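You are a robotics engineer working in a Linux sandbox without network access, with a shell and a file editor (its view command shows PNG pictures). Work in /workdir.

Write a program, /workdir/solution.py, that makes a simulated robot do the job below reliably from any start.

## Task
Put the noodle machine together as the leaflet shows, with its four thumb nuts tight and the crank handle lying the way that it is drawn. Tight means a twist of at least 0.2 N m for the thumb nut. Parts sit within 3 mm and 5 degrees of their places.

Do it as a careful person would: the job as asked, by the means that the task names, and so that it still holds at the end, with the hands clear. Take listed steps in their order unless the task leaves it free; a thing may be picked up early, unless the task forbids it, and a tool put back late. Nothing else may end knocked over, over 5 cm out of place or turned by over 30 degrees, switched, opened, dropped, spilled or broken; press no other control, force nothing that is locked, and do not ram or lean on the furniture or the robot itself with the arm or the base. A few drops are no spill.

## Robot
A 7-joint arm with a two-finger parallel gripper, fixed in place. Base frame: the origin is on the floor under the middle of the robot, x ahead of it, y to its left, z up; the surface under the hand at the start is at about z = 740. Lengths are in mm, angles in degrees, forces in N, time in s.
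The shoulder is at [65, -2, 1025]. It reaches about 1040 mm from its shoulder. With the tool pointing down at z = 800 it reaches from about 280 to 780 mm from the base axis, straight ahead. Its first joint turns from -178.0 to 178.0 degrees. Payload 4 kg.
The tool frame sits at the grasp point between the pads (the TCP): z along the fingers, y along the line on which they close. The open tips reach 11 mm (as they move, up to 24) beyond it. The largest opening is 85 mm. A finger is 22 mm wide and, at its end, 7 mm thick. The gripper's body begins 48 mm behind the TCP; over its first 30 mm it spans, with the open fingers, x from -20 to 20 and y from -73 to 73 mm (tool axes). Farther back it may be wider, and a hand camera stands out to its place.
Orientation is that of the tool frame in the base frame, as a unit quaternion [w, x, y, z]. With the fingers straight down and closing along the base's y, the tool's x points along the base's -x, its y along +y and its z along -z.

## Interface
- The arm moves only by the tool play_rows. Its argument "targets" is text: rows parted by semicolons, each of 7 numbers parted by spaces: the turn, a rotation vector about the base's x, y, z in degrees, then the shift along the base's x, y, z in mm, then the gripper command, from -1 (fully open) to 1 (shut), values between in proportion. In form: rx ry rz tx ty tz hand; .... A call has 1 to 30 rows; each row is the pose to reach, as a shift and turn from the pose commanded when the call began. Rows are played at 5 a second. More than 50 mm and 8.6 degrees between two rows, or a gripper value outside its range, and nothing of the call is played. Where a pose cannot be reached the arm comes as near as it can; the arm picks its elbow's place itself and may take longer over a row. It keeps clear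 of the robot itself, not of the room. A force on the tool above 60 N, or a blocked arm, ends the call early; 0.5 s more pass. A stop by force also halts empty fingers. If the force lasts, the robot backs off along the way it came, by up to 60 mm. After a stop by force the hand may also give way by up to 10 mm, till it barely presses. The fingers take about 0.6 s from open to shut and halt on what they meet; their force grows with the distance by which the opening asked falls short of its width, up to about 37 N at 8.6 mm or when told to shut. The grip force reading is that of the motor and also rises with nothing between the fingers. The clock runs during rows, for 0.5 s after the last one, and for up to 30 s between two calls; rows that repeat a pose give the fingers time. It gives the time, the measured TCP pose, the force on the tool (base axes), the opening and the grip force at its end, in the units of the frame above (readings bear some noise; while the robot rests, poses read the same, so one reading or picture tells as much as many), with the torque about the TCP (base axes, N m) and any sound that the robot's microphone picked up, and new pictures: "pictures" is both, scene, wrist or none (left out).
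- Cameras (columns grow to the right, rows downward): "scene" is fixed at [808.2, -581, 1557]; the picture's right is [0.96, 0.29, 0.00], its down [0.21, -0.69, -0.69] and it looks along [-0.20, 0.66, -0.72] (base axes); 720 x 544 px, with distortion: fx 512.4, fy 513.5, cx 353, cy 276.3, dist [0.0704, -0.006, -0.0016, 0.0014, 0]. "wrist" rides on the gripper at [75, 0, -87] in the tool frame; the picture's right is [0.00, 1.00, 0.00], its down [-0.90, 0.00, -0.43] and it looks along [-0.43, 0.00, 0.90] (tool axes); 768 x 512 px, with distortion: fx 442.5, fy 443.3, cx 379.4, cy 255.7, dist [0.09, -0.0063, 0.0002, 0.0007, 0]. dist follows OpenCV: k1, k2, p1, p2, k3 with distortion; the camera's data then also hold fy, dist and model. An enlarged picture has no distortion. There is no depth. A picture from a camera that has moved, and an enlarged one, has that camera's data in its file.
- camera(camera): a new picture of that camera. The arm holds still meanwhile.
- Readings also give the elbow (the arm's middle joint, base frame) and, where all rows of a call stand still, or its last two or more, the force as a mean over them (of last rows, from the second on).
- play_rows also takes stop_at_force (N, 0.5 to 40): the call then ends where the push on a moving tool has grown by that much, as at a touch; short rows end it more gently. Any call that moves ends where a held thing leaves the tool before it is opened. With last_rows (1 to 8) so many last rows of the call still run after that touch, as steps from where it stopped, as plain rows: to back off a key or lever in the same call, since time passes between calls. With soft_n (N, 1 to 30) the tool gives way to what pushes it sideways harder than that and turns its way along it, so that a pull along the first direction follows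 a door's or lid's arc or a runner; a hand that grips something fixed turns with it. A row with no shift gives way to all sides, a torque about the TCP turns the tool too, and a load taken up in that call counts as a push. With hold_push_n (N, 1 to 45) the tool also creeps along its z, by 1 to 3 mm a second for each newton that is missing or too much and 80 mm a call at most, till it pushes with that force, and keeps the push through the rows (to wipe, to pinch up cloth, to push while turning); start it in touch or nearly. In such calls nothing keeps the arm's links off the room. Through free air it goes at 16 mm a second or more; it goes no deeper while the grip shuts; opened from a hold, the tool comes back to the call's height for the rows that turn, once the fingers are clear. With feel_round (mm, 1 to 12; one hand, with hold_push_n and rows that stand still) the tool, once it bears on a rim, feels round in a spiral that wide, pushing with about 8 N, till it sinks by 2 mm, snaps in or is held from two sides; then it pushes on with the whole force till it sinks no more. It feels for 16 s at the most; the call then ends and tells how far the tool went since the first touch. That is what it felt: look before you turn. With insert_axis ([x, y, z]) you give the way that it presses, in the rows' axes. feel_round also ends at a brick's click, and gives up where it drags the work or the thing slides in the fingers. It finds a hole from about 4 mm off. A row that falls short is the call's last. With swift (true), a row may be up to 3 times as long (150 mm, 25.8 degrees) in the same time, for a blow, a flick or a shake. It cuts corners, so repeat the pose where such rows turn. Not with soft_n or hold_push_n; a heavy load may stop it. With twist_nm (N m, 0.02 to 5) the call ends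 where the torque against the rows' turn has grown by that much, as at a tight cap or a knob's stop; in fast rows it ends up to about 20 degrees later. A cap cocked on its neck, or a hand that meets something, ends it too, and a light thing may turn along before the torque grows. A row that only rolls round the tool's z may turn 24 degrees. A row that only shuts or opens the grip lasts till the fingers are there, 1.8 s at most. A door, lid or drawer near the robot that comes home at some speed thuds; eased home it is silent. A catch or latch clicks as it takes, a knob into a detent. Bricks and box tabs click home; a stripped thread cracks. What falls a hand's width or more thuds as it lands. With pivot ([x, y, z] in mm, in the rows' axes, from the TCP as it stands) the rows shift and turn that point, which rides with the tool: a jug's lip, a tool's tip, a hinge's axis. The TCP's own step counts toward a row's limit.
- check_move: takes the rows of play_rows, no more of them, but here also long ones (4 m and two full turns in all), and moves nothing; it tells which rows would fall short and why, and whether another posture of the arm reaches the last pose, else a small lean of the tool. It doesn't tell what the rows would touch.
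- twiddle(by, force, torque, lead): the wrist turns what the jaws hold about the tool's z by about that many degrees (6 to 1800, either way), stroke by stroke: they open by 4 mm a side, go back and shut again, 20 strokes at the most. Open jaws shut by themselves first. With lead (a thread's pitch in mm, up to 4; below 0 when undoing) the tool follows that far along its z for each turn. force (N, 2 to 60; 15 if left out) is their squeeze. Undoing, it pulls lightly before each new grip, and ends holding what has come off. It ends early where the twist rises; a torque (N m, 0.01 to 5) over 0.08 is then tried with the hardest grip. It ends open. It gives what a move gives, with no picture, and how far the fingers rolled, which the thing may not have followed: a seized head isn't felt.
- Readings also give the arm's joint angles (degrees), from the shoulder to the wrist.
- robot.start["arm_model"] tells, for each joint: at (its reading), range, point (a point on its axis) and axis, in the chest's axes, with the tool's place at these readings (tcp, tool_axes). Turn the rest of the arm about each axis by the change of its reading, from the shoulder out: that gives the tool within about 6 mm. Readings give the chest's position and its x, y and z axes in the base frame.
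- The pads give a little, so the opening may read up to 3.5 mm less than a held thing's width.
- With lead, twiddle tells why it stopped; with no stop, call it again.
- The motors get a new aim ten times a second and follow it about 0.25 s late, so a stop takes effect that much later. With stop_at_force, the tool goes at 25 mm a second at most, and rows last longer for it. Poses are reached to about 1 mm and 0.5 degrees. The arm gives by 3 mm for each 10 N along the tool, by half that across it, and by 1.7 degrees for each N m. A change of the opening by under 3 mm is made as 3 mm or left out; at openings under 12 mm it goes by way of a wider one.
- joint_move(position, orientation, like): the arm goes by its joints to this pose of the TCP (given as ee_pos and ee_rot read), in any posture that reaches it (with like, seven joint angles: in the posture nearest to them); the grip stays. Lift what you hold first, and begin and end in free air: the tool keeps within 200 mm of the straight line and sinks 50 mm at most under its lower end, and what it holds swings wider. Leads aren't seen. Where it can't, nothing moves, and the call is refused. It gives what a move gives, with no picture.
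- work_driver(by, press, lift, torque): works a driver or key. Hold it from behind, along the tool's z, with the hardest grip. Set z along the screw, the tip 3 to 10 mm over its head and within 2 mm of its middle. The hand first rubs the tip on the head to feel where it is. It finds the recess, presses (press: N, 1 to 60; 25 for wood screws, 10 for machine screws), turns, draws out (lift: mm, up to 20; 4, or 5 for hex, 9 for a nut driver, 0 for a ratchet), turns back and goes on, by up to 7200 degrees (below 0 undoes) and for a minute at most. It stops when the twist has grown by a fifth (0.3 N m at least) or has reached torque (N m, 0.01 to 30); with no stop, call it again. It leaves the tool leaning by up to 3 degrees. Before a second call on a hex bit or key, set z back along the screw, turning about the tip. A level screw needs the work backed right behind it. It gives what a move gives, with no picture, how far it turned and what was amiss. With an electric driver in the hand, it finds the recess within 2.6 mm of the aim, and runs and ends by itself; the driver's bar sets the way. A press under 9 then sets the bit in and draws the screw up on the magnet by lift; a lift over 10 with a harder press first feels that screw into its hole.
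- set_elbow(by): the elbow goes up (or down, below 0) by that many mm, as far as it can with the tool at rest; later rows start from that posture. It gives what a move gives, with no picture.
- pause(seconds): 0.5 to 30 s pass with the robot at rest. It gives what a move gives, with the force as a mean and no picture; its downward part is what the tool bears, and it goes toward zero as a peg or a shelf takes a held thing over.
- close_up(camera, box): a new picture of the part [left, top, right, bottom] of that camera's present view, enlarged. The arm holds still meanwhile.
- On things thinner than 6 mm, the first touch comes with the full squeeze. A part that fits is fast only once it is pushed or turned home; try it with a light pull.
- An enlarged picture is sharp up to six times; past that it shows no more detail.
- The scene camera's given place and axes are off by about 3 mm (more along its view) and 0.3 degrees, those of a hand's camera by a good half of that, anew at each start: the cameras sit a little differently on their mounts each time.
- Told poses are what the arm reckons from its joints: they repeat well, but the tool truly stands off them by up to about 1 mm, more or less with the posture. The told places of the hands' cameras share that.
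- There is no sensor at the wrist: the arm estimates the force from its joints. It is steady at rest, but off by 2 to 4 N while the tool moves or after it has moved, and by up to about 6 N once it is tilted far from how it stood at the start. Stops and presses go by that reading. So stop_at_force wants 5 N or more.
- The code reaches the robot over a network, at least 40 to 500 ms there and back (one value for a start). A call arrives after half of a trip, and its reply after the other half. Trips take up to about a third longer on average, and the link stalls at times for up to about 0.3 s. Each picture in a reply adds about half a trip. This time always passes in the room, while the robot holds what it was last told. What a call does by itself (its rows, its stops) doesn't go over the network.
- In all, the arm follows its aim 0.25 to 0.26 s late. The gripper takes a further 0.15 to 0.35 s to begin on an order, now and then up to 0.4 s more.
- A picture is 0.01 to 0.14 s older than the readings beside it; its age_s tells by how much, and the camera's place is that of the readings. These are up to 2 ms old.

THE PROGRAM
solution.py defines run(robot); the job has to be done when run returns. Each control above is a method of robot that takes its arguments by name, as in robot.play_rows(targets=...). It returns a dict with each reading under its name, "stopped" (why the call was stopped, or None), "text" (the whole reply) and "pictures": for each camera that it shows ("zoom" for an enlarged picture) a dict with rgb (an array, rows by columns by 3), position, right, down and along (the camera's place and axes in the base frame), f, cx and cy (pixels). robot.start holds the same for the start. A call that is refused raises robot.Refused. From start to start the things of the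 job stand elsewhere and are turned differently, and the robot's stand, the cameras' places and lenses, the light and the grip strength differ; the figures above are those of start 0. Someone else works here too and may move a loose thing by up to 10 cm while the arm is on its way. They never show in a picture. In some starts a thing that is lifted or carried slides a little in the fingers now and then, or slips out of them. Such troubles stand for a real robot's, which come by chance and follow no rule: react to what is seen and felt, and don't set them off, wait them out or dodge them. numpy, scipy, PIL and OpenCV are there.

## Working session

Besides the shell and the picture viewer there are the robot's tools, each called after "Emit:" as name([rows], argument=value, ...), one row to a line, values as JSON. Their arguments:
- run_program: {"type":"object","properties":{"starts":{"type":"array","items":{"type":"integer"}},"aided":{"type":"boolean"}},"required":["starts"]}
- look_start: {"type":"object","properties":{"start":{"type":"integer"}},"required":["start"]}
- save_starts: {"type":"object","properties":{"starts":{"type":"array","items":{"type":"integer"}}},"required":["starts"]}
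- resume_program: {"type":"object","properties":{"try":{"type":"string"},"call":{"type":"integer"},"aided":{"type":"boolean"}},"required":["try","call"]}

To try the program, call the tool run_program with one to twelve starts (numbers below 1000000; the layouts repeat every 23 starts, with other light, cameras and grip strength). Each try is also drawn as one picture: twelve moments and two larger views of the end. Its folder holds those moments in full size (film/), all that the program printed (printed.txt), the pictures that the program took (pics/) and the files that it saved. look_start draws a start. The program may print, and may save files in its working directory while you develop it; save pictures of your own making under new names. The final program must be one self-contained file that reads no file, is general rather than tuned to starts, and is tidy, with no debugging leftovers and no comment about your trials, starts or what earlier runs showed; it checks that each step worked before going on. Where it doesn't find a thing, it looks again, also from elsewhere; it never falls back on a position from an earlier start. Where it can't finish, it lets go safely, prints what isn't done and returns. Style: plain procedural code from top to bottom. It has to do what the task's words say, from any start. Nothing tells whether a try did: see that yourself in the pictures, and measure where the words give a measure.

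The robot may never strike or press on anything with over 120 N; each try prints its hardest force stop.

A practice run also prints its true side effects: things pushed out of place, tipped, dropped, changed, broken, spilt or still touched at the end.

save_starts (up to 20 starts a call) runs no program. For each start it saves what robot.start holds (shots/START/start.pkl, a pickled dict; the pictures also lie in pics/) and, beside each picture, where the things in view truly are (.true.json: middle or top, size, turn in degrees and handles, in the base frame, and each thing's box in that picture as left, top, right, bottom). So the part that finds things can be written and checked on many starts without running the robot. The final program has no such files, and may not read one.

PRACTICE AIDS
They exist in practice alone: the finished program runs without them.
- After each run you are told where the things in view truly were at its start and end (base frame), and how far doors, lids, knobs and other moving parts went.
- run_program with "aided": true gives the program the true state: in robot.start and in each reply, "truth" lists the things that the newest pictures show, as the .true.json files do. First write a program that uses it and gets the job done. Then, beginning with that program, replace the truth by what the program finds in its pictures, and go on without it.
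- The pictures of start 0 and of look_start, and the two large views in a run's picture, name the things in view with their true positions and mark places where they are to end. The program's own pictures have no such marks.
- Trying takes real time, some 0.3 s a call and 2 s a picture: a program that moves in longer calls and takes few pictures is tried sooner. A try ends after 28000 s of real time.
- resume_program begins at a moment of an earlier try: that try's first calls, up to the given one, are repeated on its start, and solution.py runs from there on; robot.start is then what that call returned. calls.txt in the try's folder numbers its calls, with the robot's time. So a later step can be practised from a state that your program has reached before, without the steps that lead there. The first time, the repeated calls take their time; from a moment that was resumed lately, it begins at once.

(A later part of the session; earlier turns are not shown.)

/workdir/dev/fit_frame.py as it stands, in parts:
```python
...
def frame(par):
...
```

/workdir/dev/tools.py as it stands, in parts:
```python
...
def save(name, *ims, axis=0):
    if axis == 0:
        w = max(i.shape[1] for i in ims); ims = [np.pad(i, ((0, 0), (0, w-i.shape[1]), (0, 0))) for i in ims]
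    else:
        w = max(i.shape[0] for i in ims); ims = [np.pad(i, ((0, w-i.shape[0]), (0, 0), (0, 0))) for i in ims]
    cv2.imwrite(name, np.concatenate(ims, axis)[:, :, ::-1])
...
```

View /tmp/end_wrist.png

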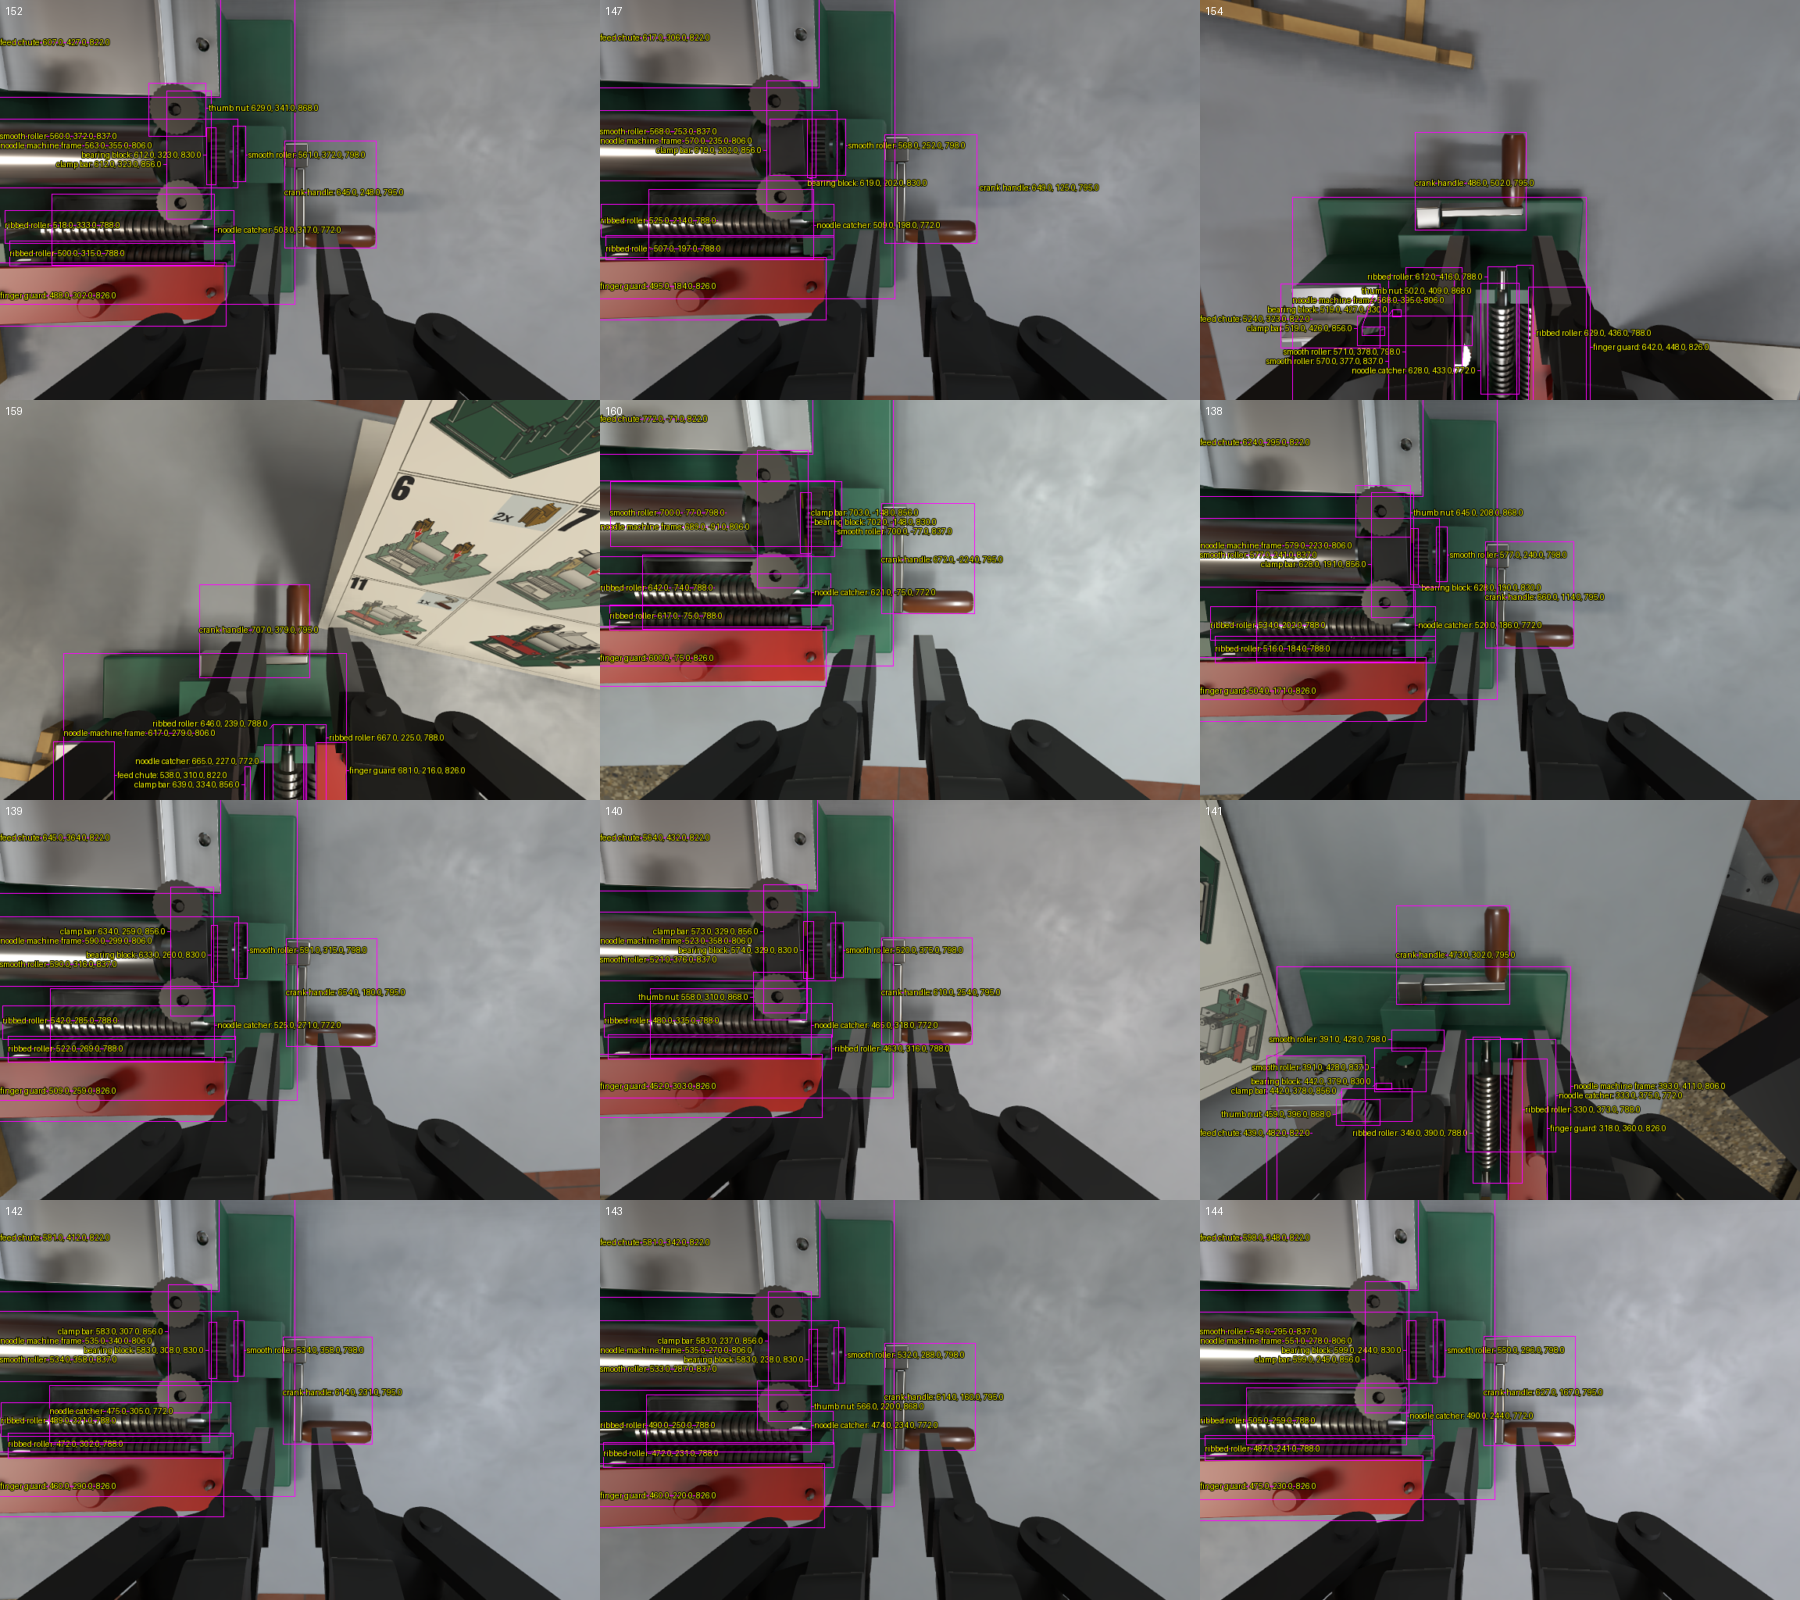

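View /tmp/end_scene.png

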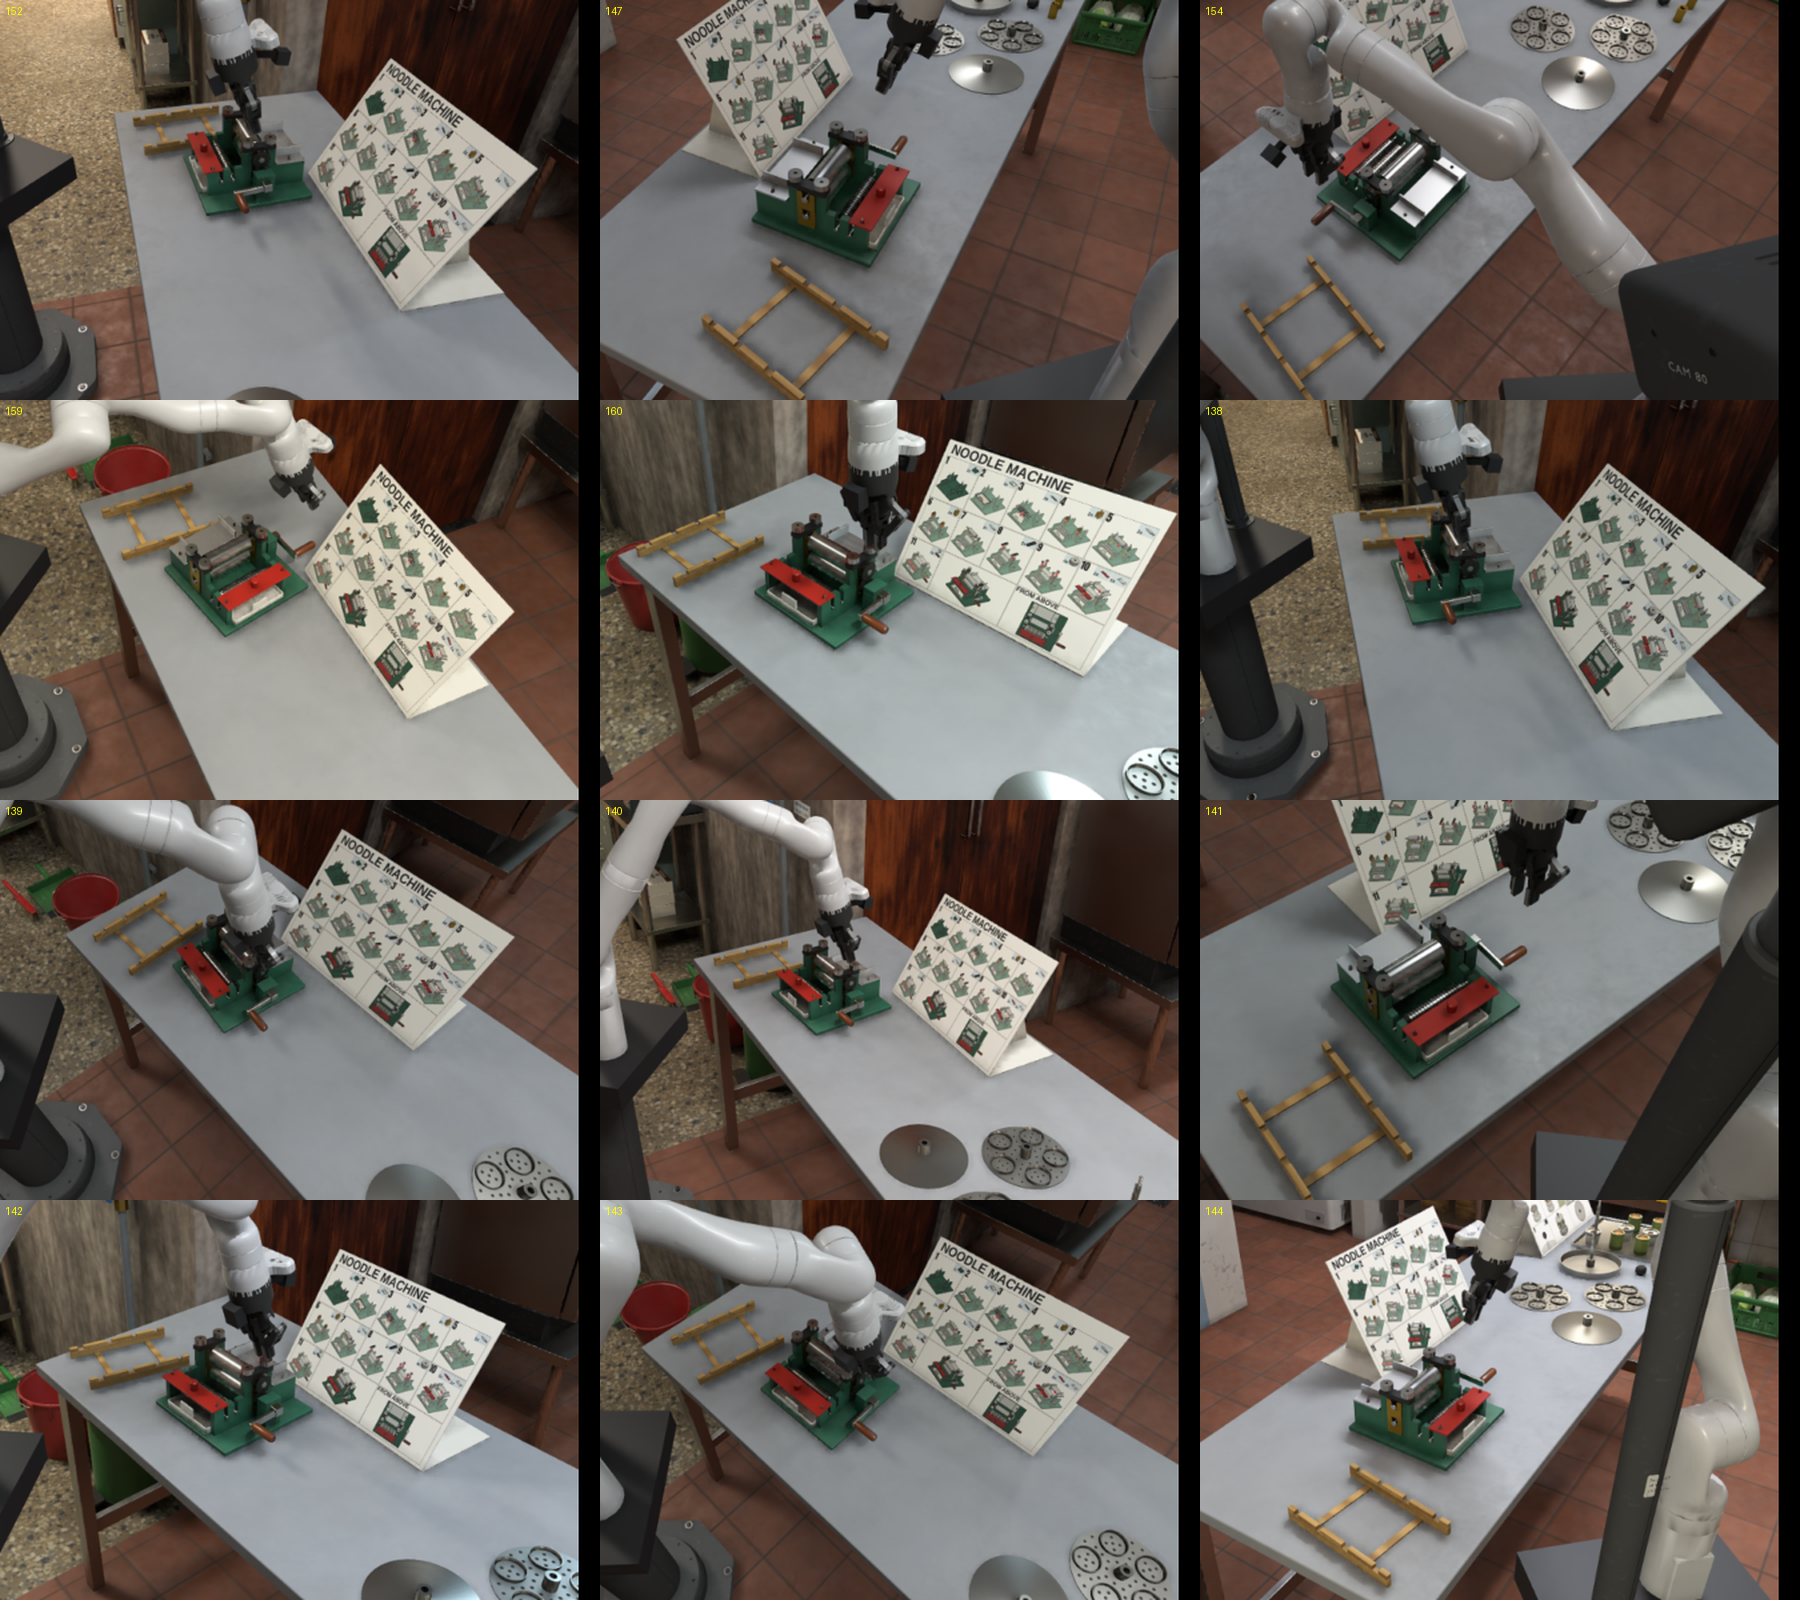

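```bash
cd /workdir && cat > /tmp/chk.py <<'E'
import numpy as np, collections
# frame(x,y,yaw) ; parts (name,x,y,z) copied from the run's true end places
D={
152:((563,355,-43),"b 502 426 830;b 612 323 830;b 503 426 791;s 561 372 798;r 500 315 788;c 612 323 856;s 560 372 837;r 518 333 788;c 503 426 856;t 503 317 772;g 488 302 826;f 607 427 822;k 645 248 795;n 629 341 868;n 486 408 868"),
147:((570,235,-45),"b 619 202 830;b 619 201 791;b 513 308 830;b 512 308 791;s 568 252 798;r 507 197 788;c 619 202 856;s 568 253 837;r 525 214 788;c 513 308 856;t 509 198 772;g 495 184 826;f 617 306 822;k 649 125 795;n 495 290 868"),
154:((568,395,136),"b 627 324 791;b 519 427 791;b 627 323 830;b 519 427 830;s 571 378 798;r 629 436 788;c 627 324 856;s 570 377 837;r 612 416 788;c 519 426 856;t 628 433 772;g 642 448 826;f 524 323 822;k 486 502 795;n 502 409 868"),
159:((617,279,57),"b 639 334 830;b 557 207 791;b 557 208 830;b 639 334 791;s 600 274 798;r 667 225 788;c 639 334 856;s 601 274 837;r 646 239 788;c 558 208 856;t 665 227 772;g 681 216 826;f 538 310 822;k 707 379 795;n 578 194 868"),
160:((689,-91,-88),"b 702 -147 791;b 702 -148 830;b 698 2 791;b 697 2 830;s 700 -77 798;r 617 -75 788;c 703 -148 856;s 700 -77 837;r 642 -74 788;c 697 2 856;t 621 -75 772;g 600 -75 826;f 772 -71 822;k 672 -224 795;n 673 1 868"),
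138:((579,223,-44),"b 628 190 830;b 520 295 791;b 520 296 830;s 577 240 798;r 516 184 788;c 520 295 856;s 577 241 837;r 534 202 788;c 628 191 856;t 520 186 772;g 504 171 826;f 624 295 822;k 660 114 795;n 645 208 868;n 503 278 868"),
139:((590,299,-53),"b 633 260 830;b 634 260 791;b 543 379 791;b 542 379 830;s 591 315 798;r 522 269 788;c 543 379 856;s 590 316 837;r 542 285 788;c 634 259 856;t 525 271 772;g 509 259 826;f 645 364 822;k 654 180 795;n 562 394 868"),
140:((523,358,-41),"b 461 427 791;b 574 329 830;b 460 427 830;s 520 375 798;r 463 316 788;c 461 427 856;s 521 376 837;r 480 335 788;c 573 329 856;t 465 318 772;g 452 303 826;f 564 432 822;k 610 254 795;n 445 409 868;n 558 310 868"),
141:((393,411,-45),"b 335 484 791;b 442 379 830;b 336 484 830;b 441 378 791;s 391 428 798;r 330 373 788;c 442 378 856;s 391 428 837;r 349 390 788;c 335 484 856;t 333 375 772;g 318 360 826;f 439 482 822;k 473 302 795;n 459 396 868"),
142:((535,340,-45),"b 583 308 830;b 477 414 830;b 477 414 791;b 583 307 791;s 534 358 798;r 472 302 788;c 477 413 856;s 534 358 837;r 489 321 788;c 583 307 856;t 475 305 772;g 460 290 826;f 581 412 822;k 614 231 795;n 495 431 868"),
143:((535,270,-45),"b 583 237 791;b 476 343 830;b 477 343 791;b 583 238 830;s 532 288 798;r 472 231 788;c 477 343 856;s 533 287 837;r 490 250 788;c 583 237 856;t 474 234 772;g 460 220 826;f 581 342 822;k 614 160 795;n 566 220 868"),
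144:((551,278,-46),"b 495 353 791;b 599 244 830;b 495 353 830;b 599 244 791;s 550 296 798;r 487 241 788;c 599 245 856;s 549 295 837;r 505 259 788;c 496 353 856;t 490 244 772;g 475 230 826;f 598 348 822;k 627 167 795;n 477 336 868")}
G=collections.defaultdict(list)
for s,((x,y,a),t) in D.items():
    c,n=np.cos(np.radians(a)),np.sin(np.radians(a))
    for p in t.split(';'):
        k,*v=p.split(); v=np.array(v,float); d=v[:2]-(x,y); u=np.array([c*d[0]+n*d[1],-n*d[0]+c*d[1]])
        key=(k,int(v[2]),int(u[0]>0) if k in 'bcn' else 0,int(u[1]>10) if k=='n' else int(u[1]>-58) if k=='r' else 0)
        G[key].append(u)
for k in sorted(G):
    a=np.array(G[k]); m=np.median(a,0); print(k,len(a),m.round(1),'max off median %.1f'%np.linalg.norm(a-m,axis=1).max())
E
python3 /tmp/chk.py; grep -n "STEPS *=" -A8 solution.py | head -16; echo; grep -nE "open\(|pickle|truth|imwrite|note\(|np\.load|np\.save|^import|^from|print\(" solution.py; echo; grep -n "#" solution.py | cut -c1-160; head -14 solution.py; grep -n "^SNUG\|^FIRM\|SNUG, " solution.py
```

```text
('b', 791, 0, 0) 12 [-92.6  10.9] max off median 1.3
('b', 791, 1, 0) 9 [57.5 10.9] max off median 1.3
('b', 830, 0, 0) 12 [-92.8  11.3] max off median 1.5
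('b', 830, 1, 0) 12 [57.5 11.2] max off median 1.2
('c', 856, 0, 0) 12 [-92.2  10.8] max off median 1.7
('c', 856, 1, 0) 12 [57.5 11.2] max off median 1.2
('f', 822, 0, 0) 12 [-17.7  83. ] max off median 1.2
('g', 826, 0, 0) 12 [-17.7 -88.6] max off median 1.7
('k', 795, 0, 0) 12 [133.4 -21.5] max off median 1.5
('n', 868, 0, 0) 7 [-92.5 -13.2] max off median 1.1
('n', 868, 0, 1) 2 [-92.7  35.4] max off median 0.6
('n', 868, 1, 0) 2 [ 57.6 -13.3] max off median 0.3
('n', 868, 1, 1) 4 [57.5 35.4] max off median 0.7
('r', 788, 0, 0) 12 [-17.7 -71.6] max off median 2.3
('r', 788, 0, 1) 12 [-17.7 -46.2] max off median 1.5
('s', 798, 0, 0) 12 [-13.4  10.9] max off median 1.4
('s', 837, 0, 0) 12 [-13.6  11. ] max off median 1.3
('t', 772, 0, 0) 12 [-17.5 -68.4] max off median 1.3
238:STEPS = ([('catcher', (0, -79.5, 14)), ('ribbed roller', (0, -83, 48)), ('ribbed roller', (0, -57, 48))]
239-         + [('bearing block', (x, 0, 32)) for x in (-75, 75)] + [('smooth roller', (0, 0, 58))]
240-         + [('bearing block', (x, 0, 71)) for x in (-75, 75)] + [('smooth roller', (0, 0, 97))]
241-         + [('clamp bar', (x, 0, 111)) for x in (-75, 75)] + [('thumb nut', (x, y, 121)) for x, y in STUDS]
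242-         + [('finger guard', (0, -100, 74)), ('feed chute', (0, 72, 70)), ('crank handle', (128, 0, 49))])
243-PARTS = {name for name, _ in STEPS}
244-
245-
246-def ring(radius, x, y, z):

8:import itertools
9:import re
11:import cv2
12:import numpy as np
13:from scipy import fft
14:from scipy.optimize import least_squares
15:from scipy.sparse import csr_matrix
16:from scipy.sparse.csgraph import dijkstra
17:from scipy.spatial import ConvexHull
18:from scipy.spatial.transform import Rotation
2057:            print('survey: %s' % trouble)
2074:            print('%s: %s' % (name, trouble))
2099:    print('Not done: ' + ', '.join(name for name, _ in steps) if steps else 'The noodle machine is put together.')

20:# ---------------------------------------------------------------- poses and solids
229:# ---------------------------------------------------------------- the parts, each standing on z = 0
237:# The leaflet's steps: each part with its place in the frame's axes.
335:# ---------------------------------------------------------------- the hand, in the tool frame
364:# ---------------------------------------------------------------- fitting shapes to pictures
532:# ---------------------------------------------------------------- searching the table
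689:# ---------------------------------------------------------------- the arm
846:# ---------------------------------------------------------------- choosing grasps and ways
850:# How much lower a part may hang once it has slid in the fingers.
862:# Where to take each part: x, y, the direction in which the jaws close, the width, heights for the finger tips, a cost.
879:# How to take a toppled part from any side: the direction in which the jaws close, the width, its half sizes across.
1265:# ---------------------------------------------------------------- moving about and looking
1269:# Where to look from: degrees beside the frame, radius and lean of the hand.
1273:# Ways for the empty hand: how far it rises, and how far it draws in toward the robot.
1677:# ---------------------------------------------------------------- taking and setting down
1862:# ---------------------------------------------------------------- fitting the parts
1867:# Twists for a thumb nut in N m: one that even a weak grip passes on, and one that is tried after it.
1951:    # The crank sags by the play of its square shaft, and a wrong setting is a quarter turn off.
2047:# ---------------------------------------------------------------- the job
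"""Puts the noodle machine together in the order of its leaflet.

The wrist camera finds each part by laying the edges of its shape on the edges in the pictures. A grasp is chosen with
which the arm can bring the part to its place, if need be by way of a free spot on the table. The part is lined up by
sight, set in by feel and looked at again; after any trouble the table is looked over anew. Lengths are in mm, angles in
degrees, and poses are 4 x 4 matrices in the base frame.
"""
import itertools
import re

import cv2
import numpy as np
from scipy import fft
from scipy.optimize import least_squares
1868:SNUG, FIRM = 0.23, 0.35
```

```bash
cd /workdir && python3 - <<'E'
from PIL import Image, ImageDraw
import glob
S=[152,147,154,159,160,138,139,140,141,142,143,144]
W=Image.new('RGB',(1800,1600))
for i,s in enumerate(S):
    f=sorted(glob.glob(f'runs/034_start{s}/film/*.png'))
    a,b=(Image.open(x).convert('RGB') for x in (f[0],f[-1]))
    im=Image.blend(a,b,0.5).crop((130,40,640,380)).resize((600,400),Image.LANCZOS)
    ImageDraw.Draw(im).text((5,5),str(s),fill=(255,255,0))
    W.paste(im,((i%3)*600,(i//3)*400))
W.save('/tmp/blend.png')
E
```

```text
(no output)
```

View /tmp/blend.png

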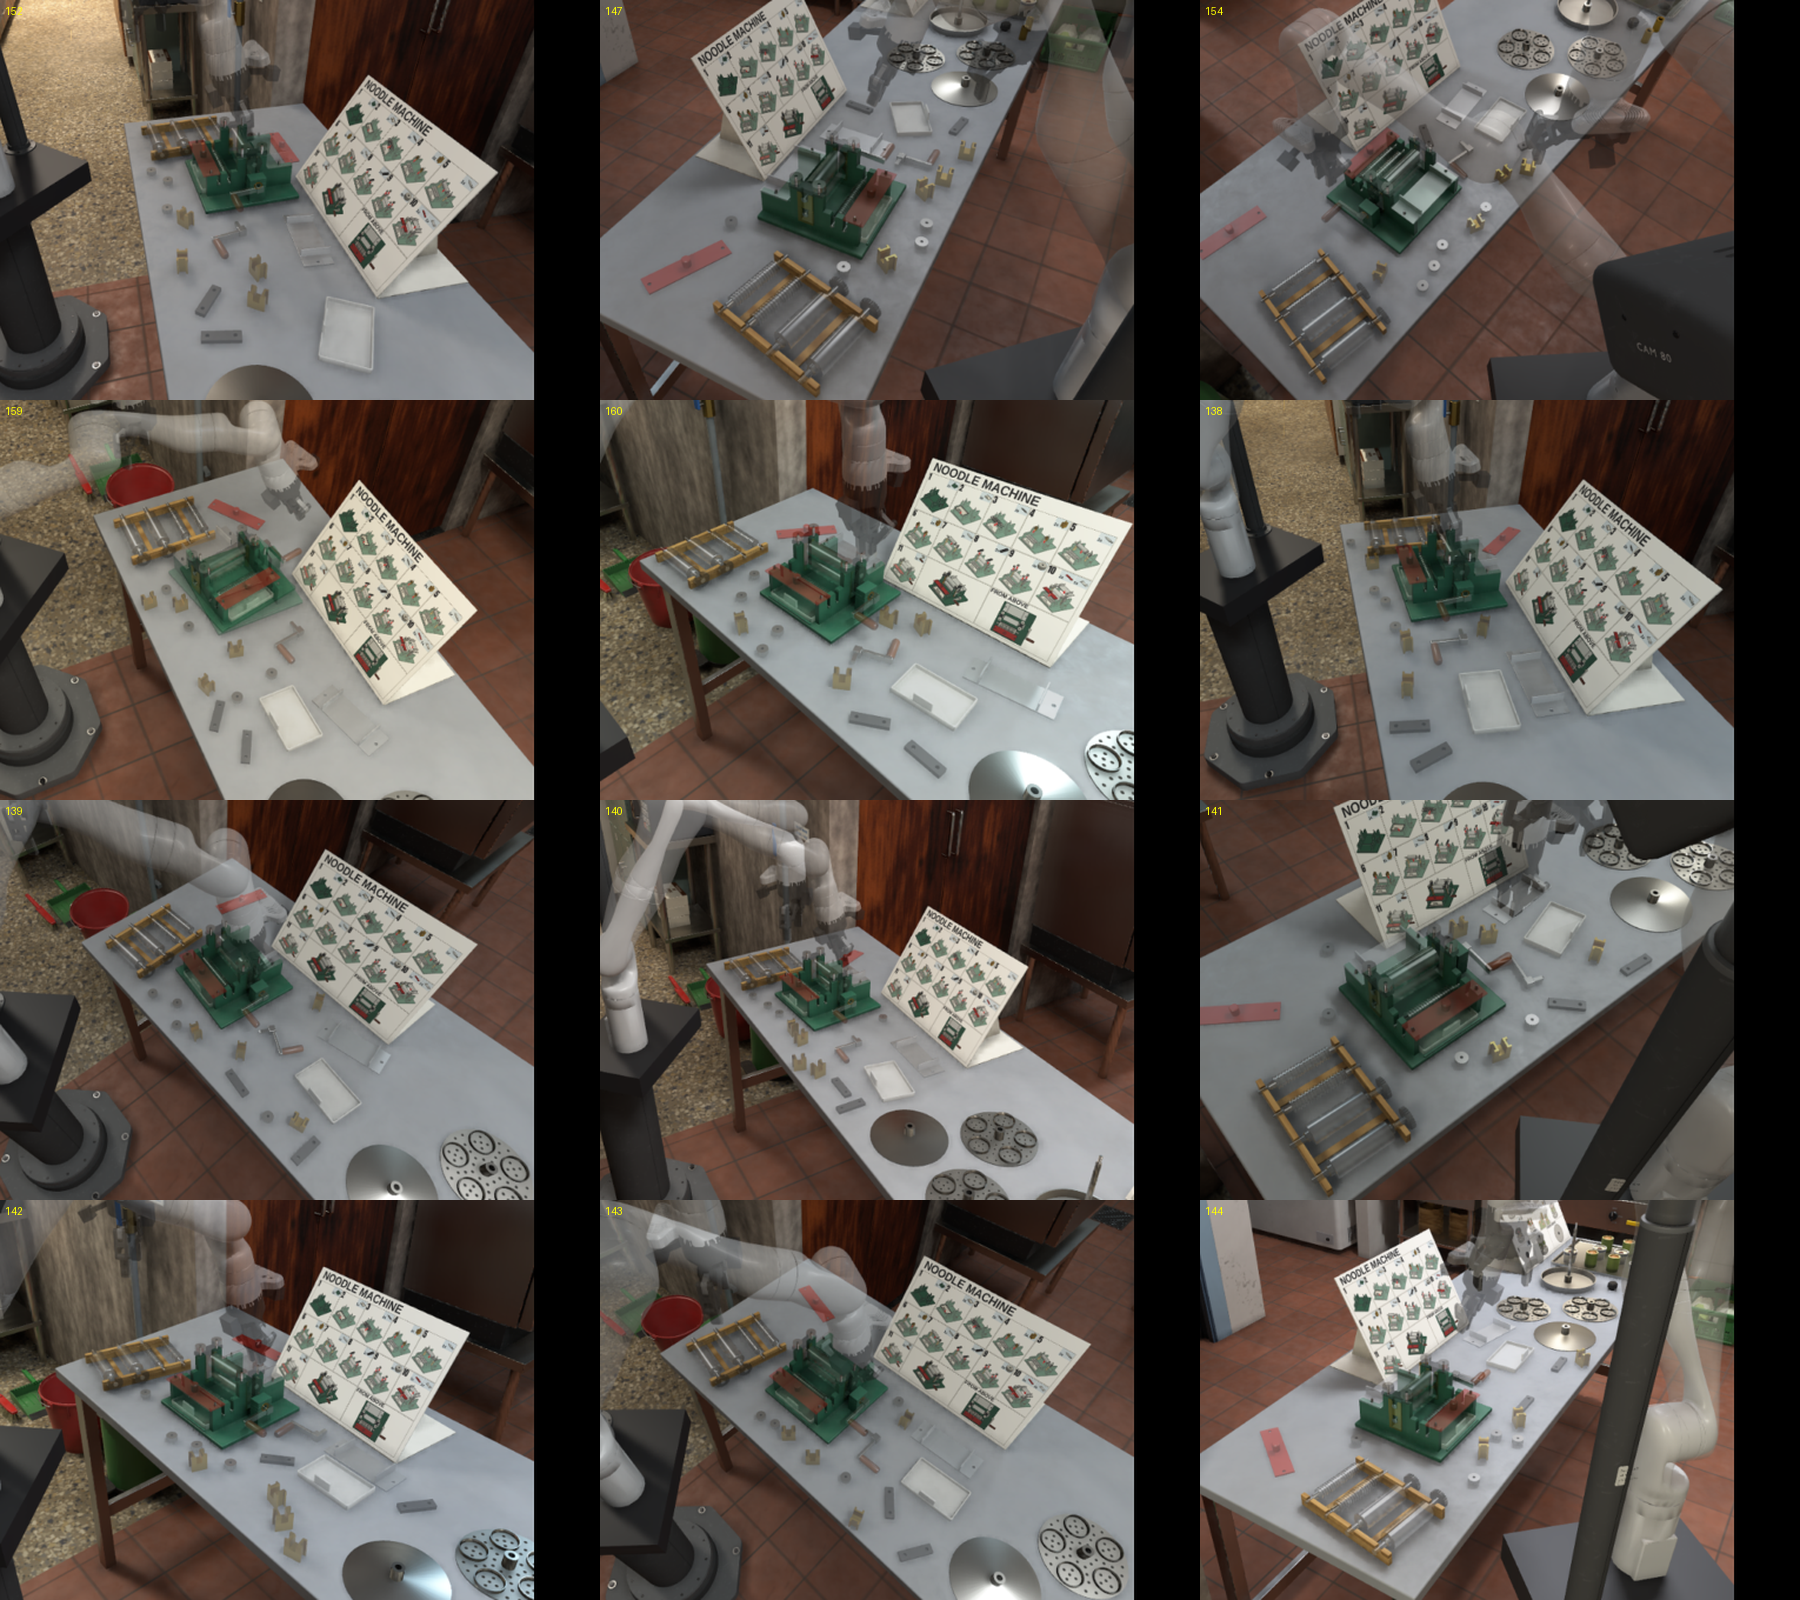

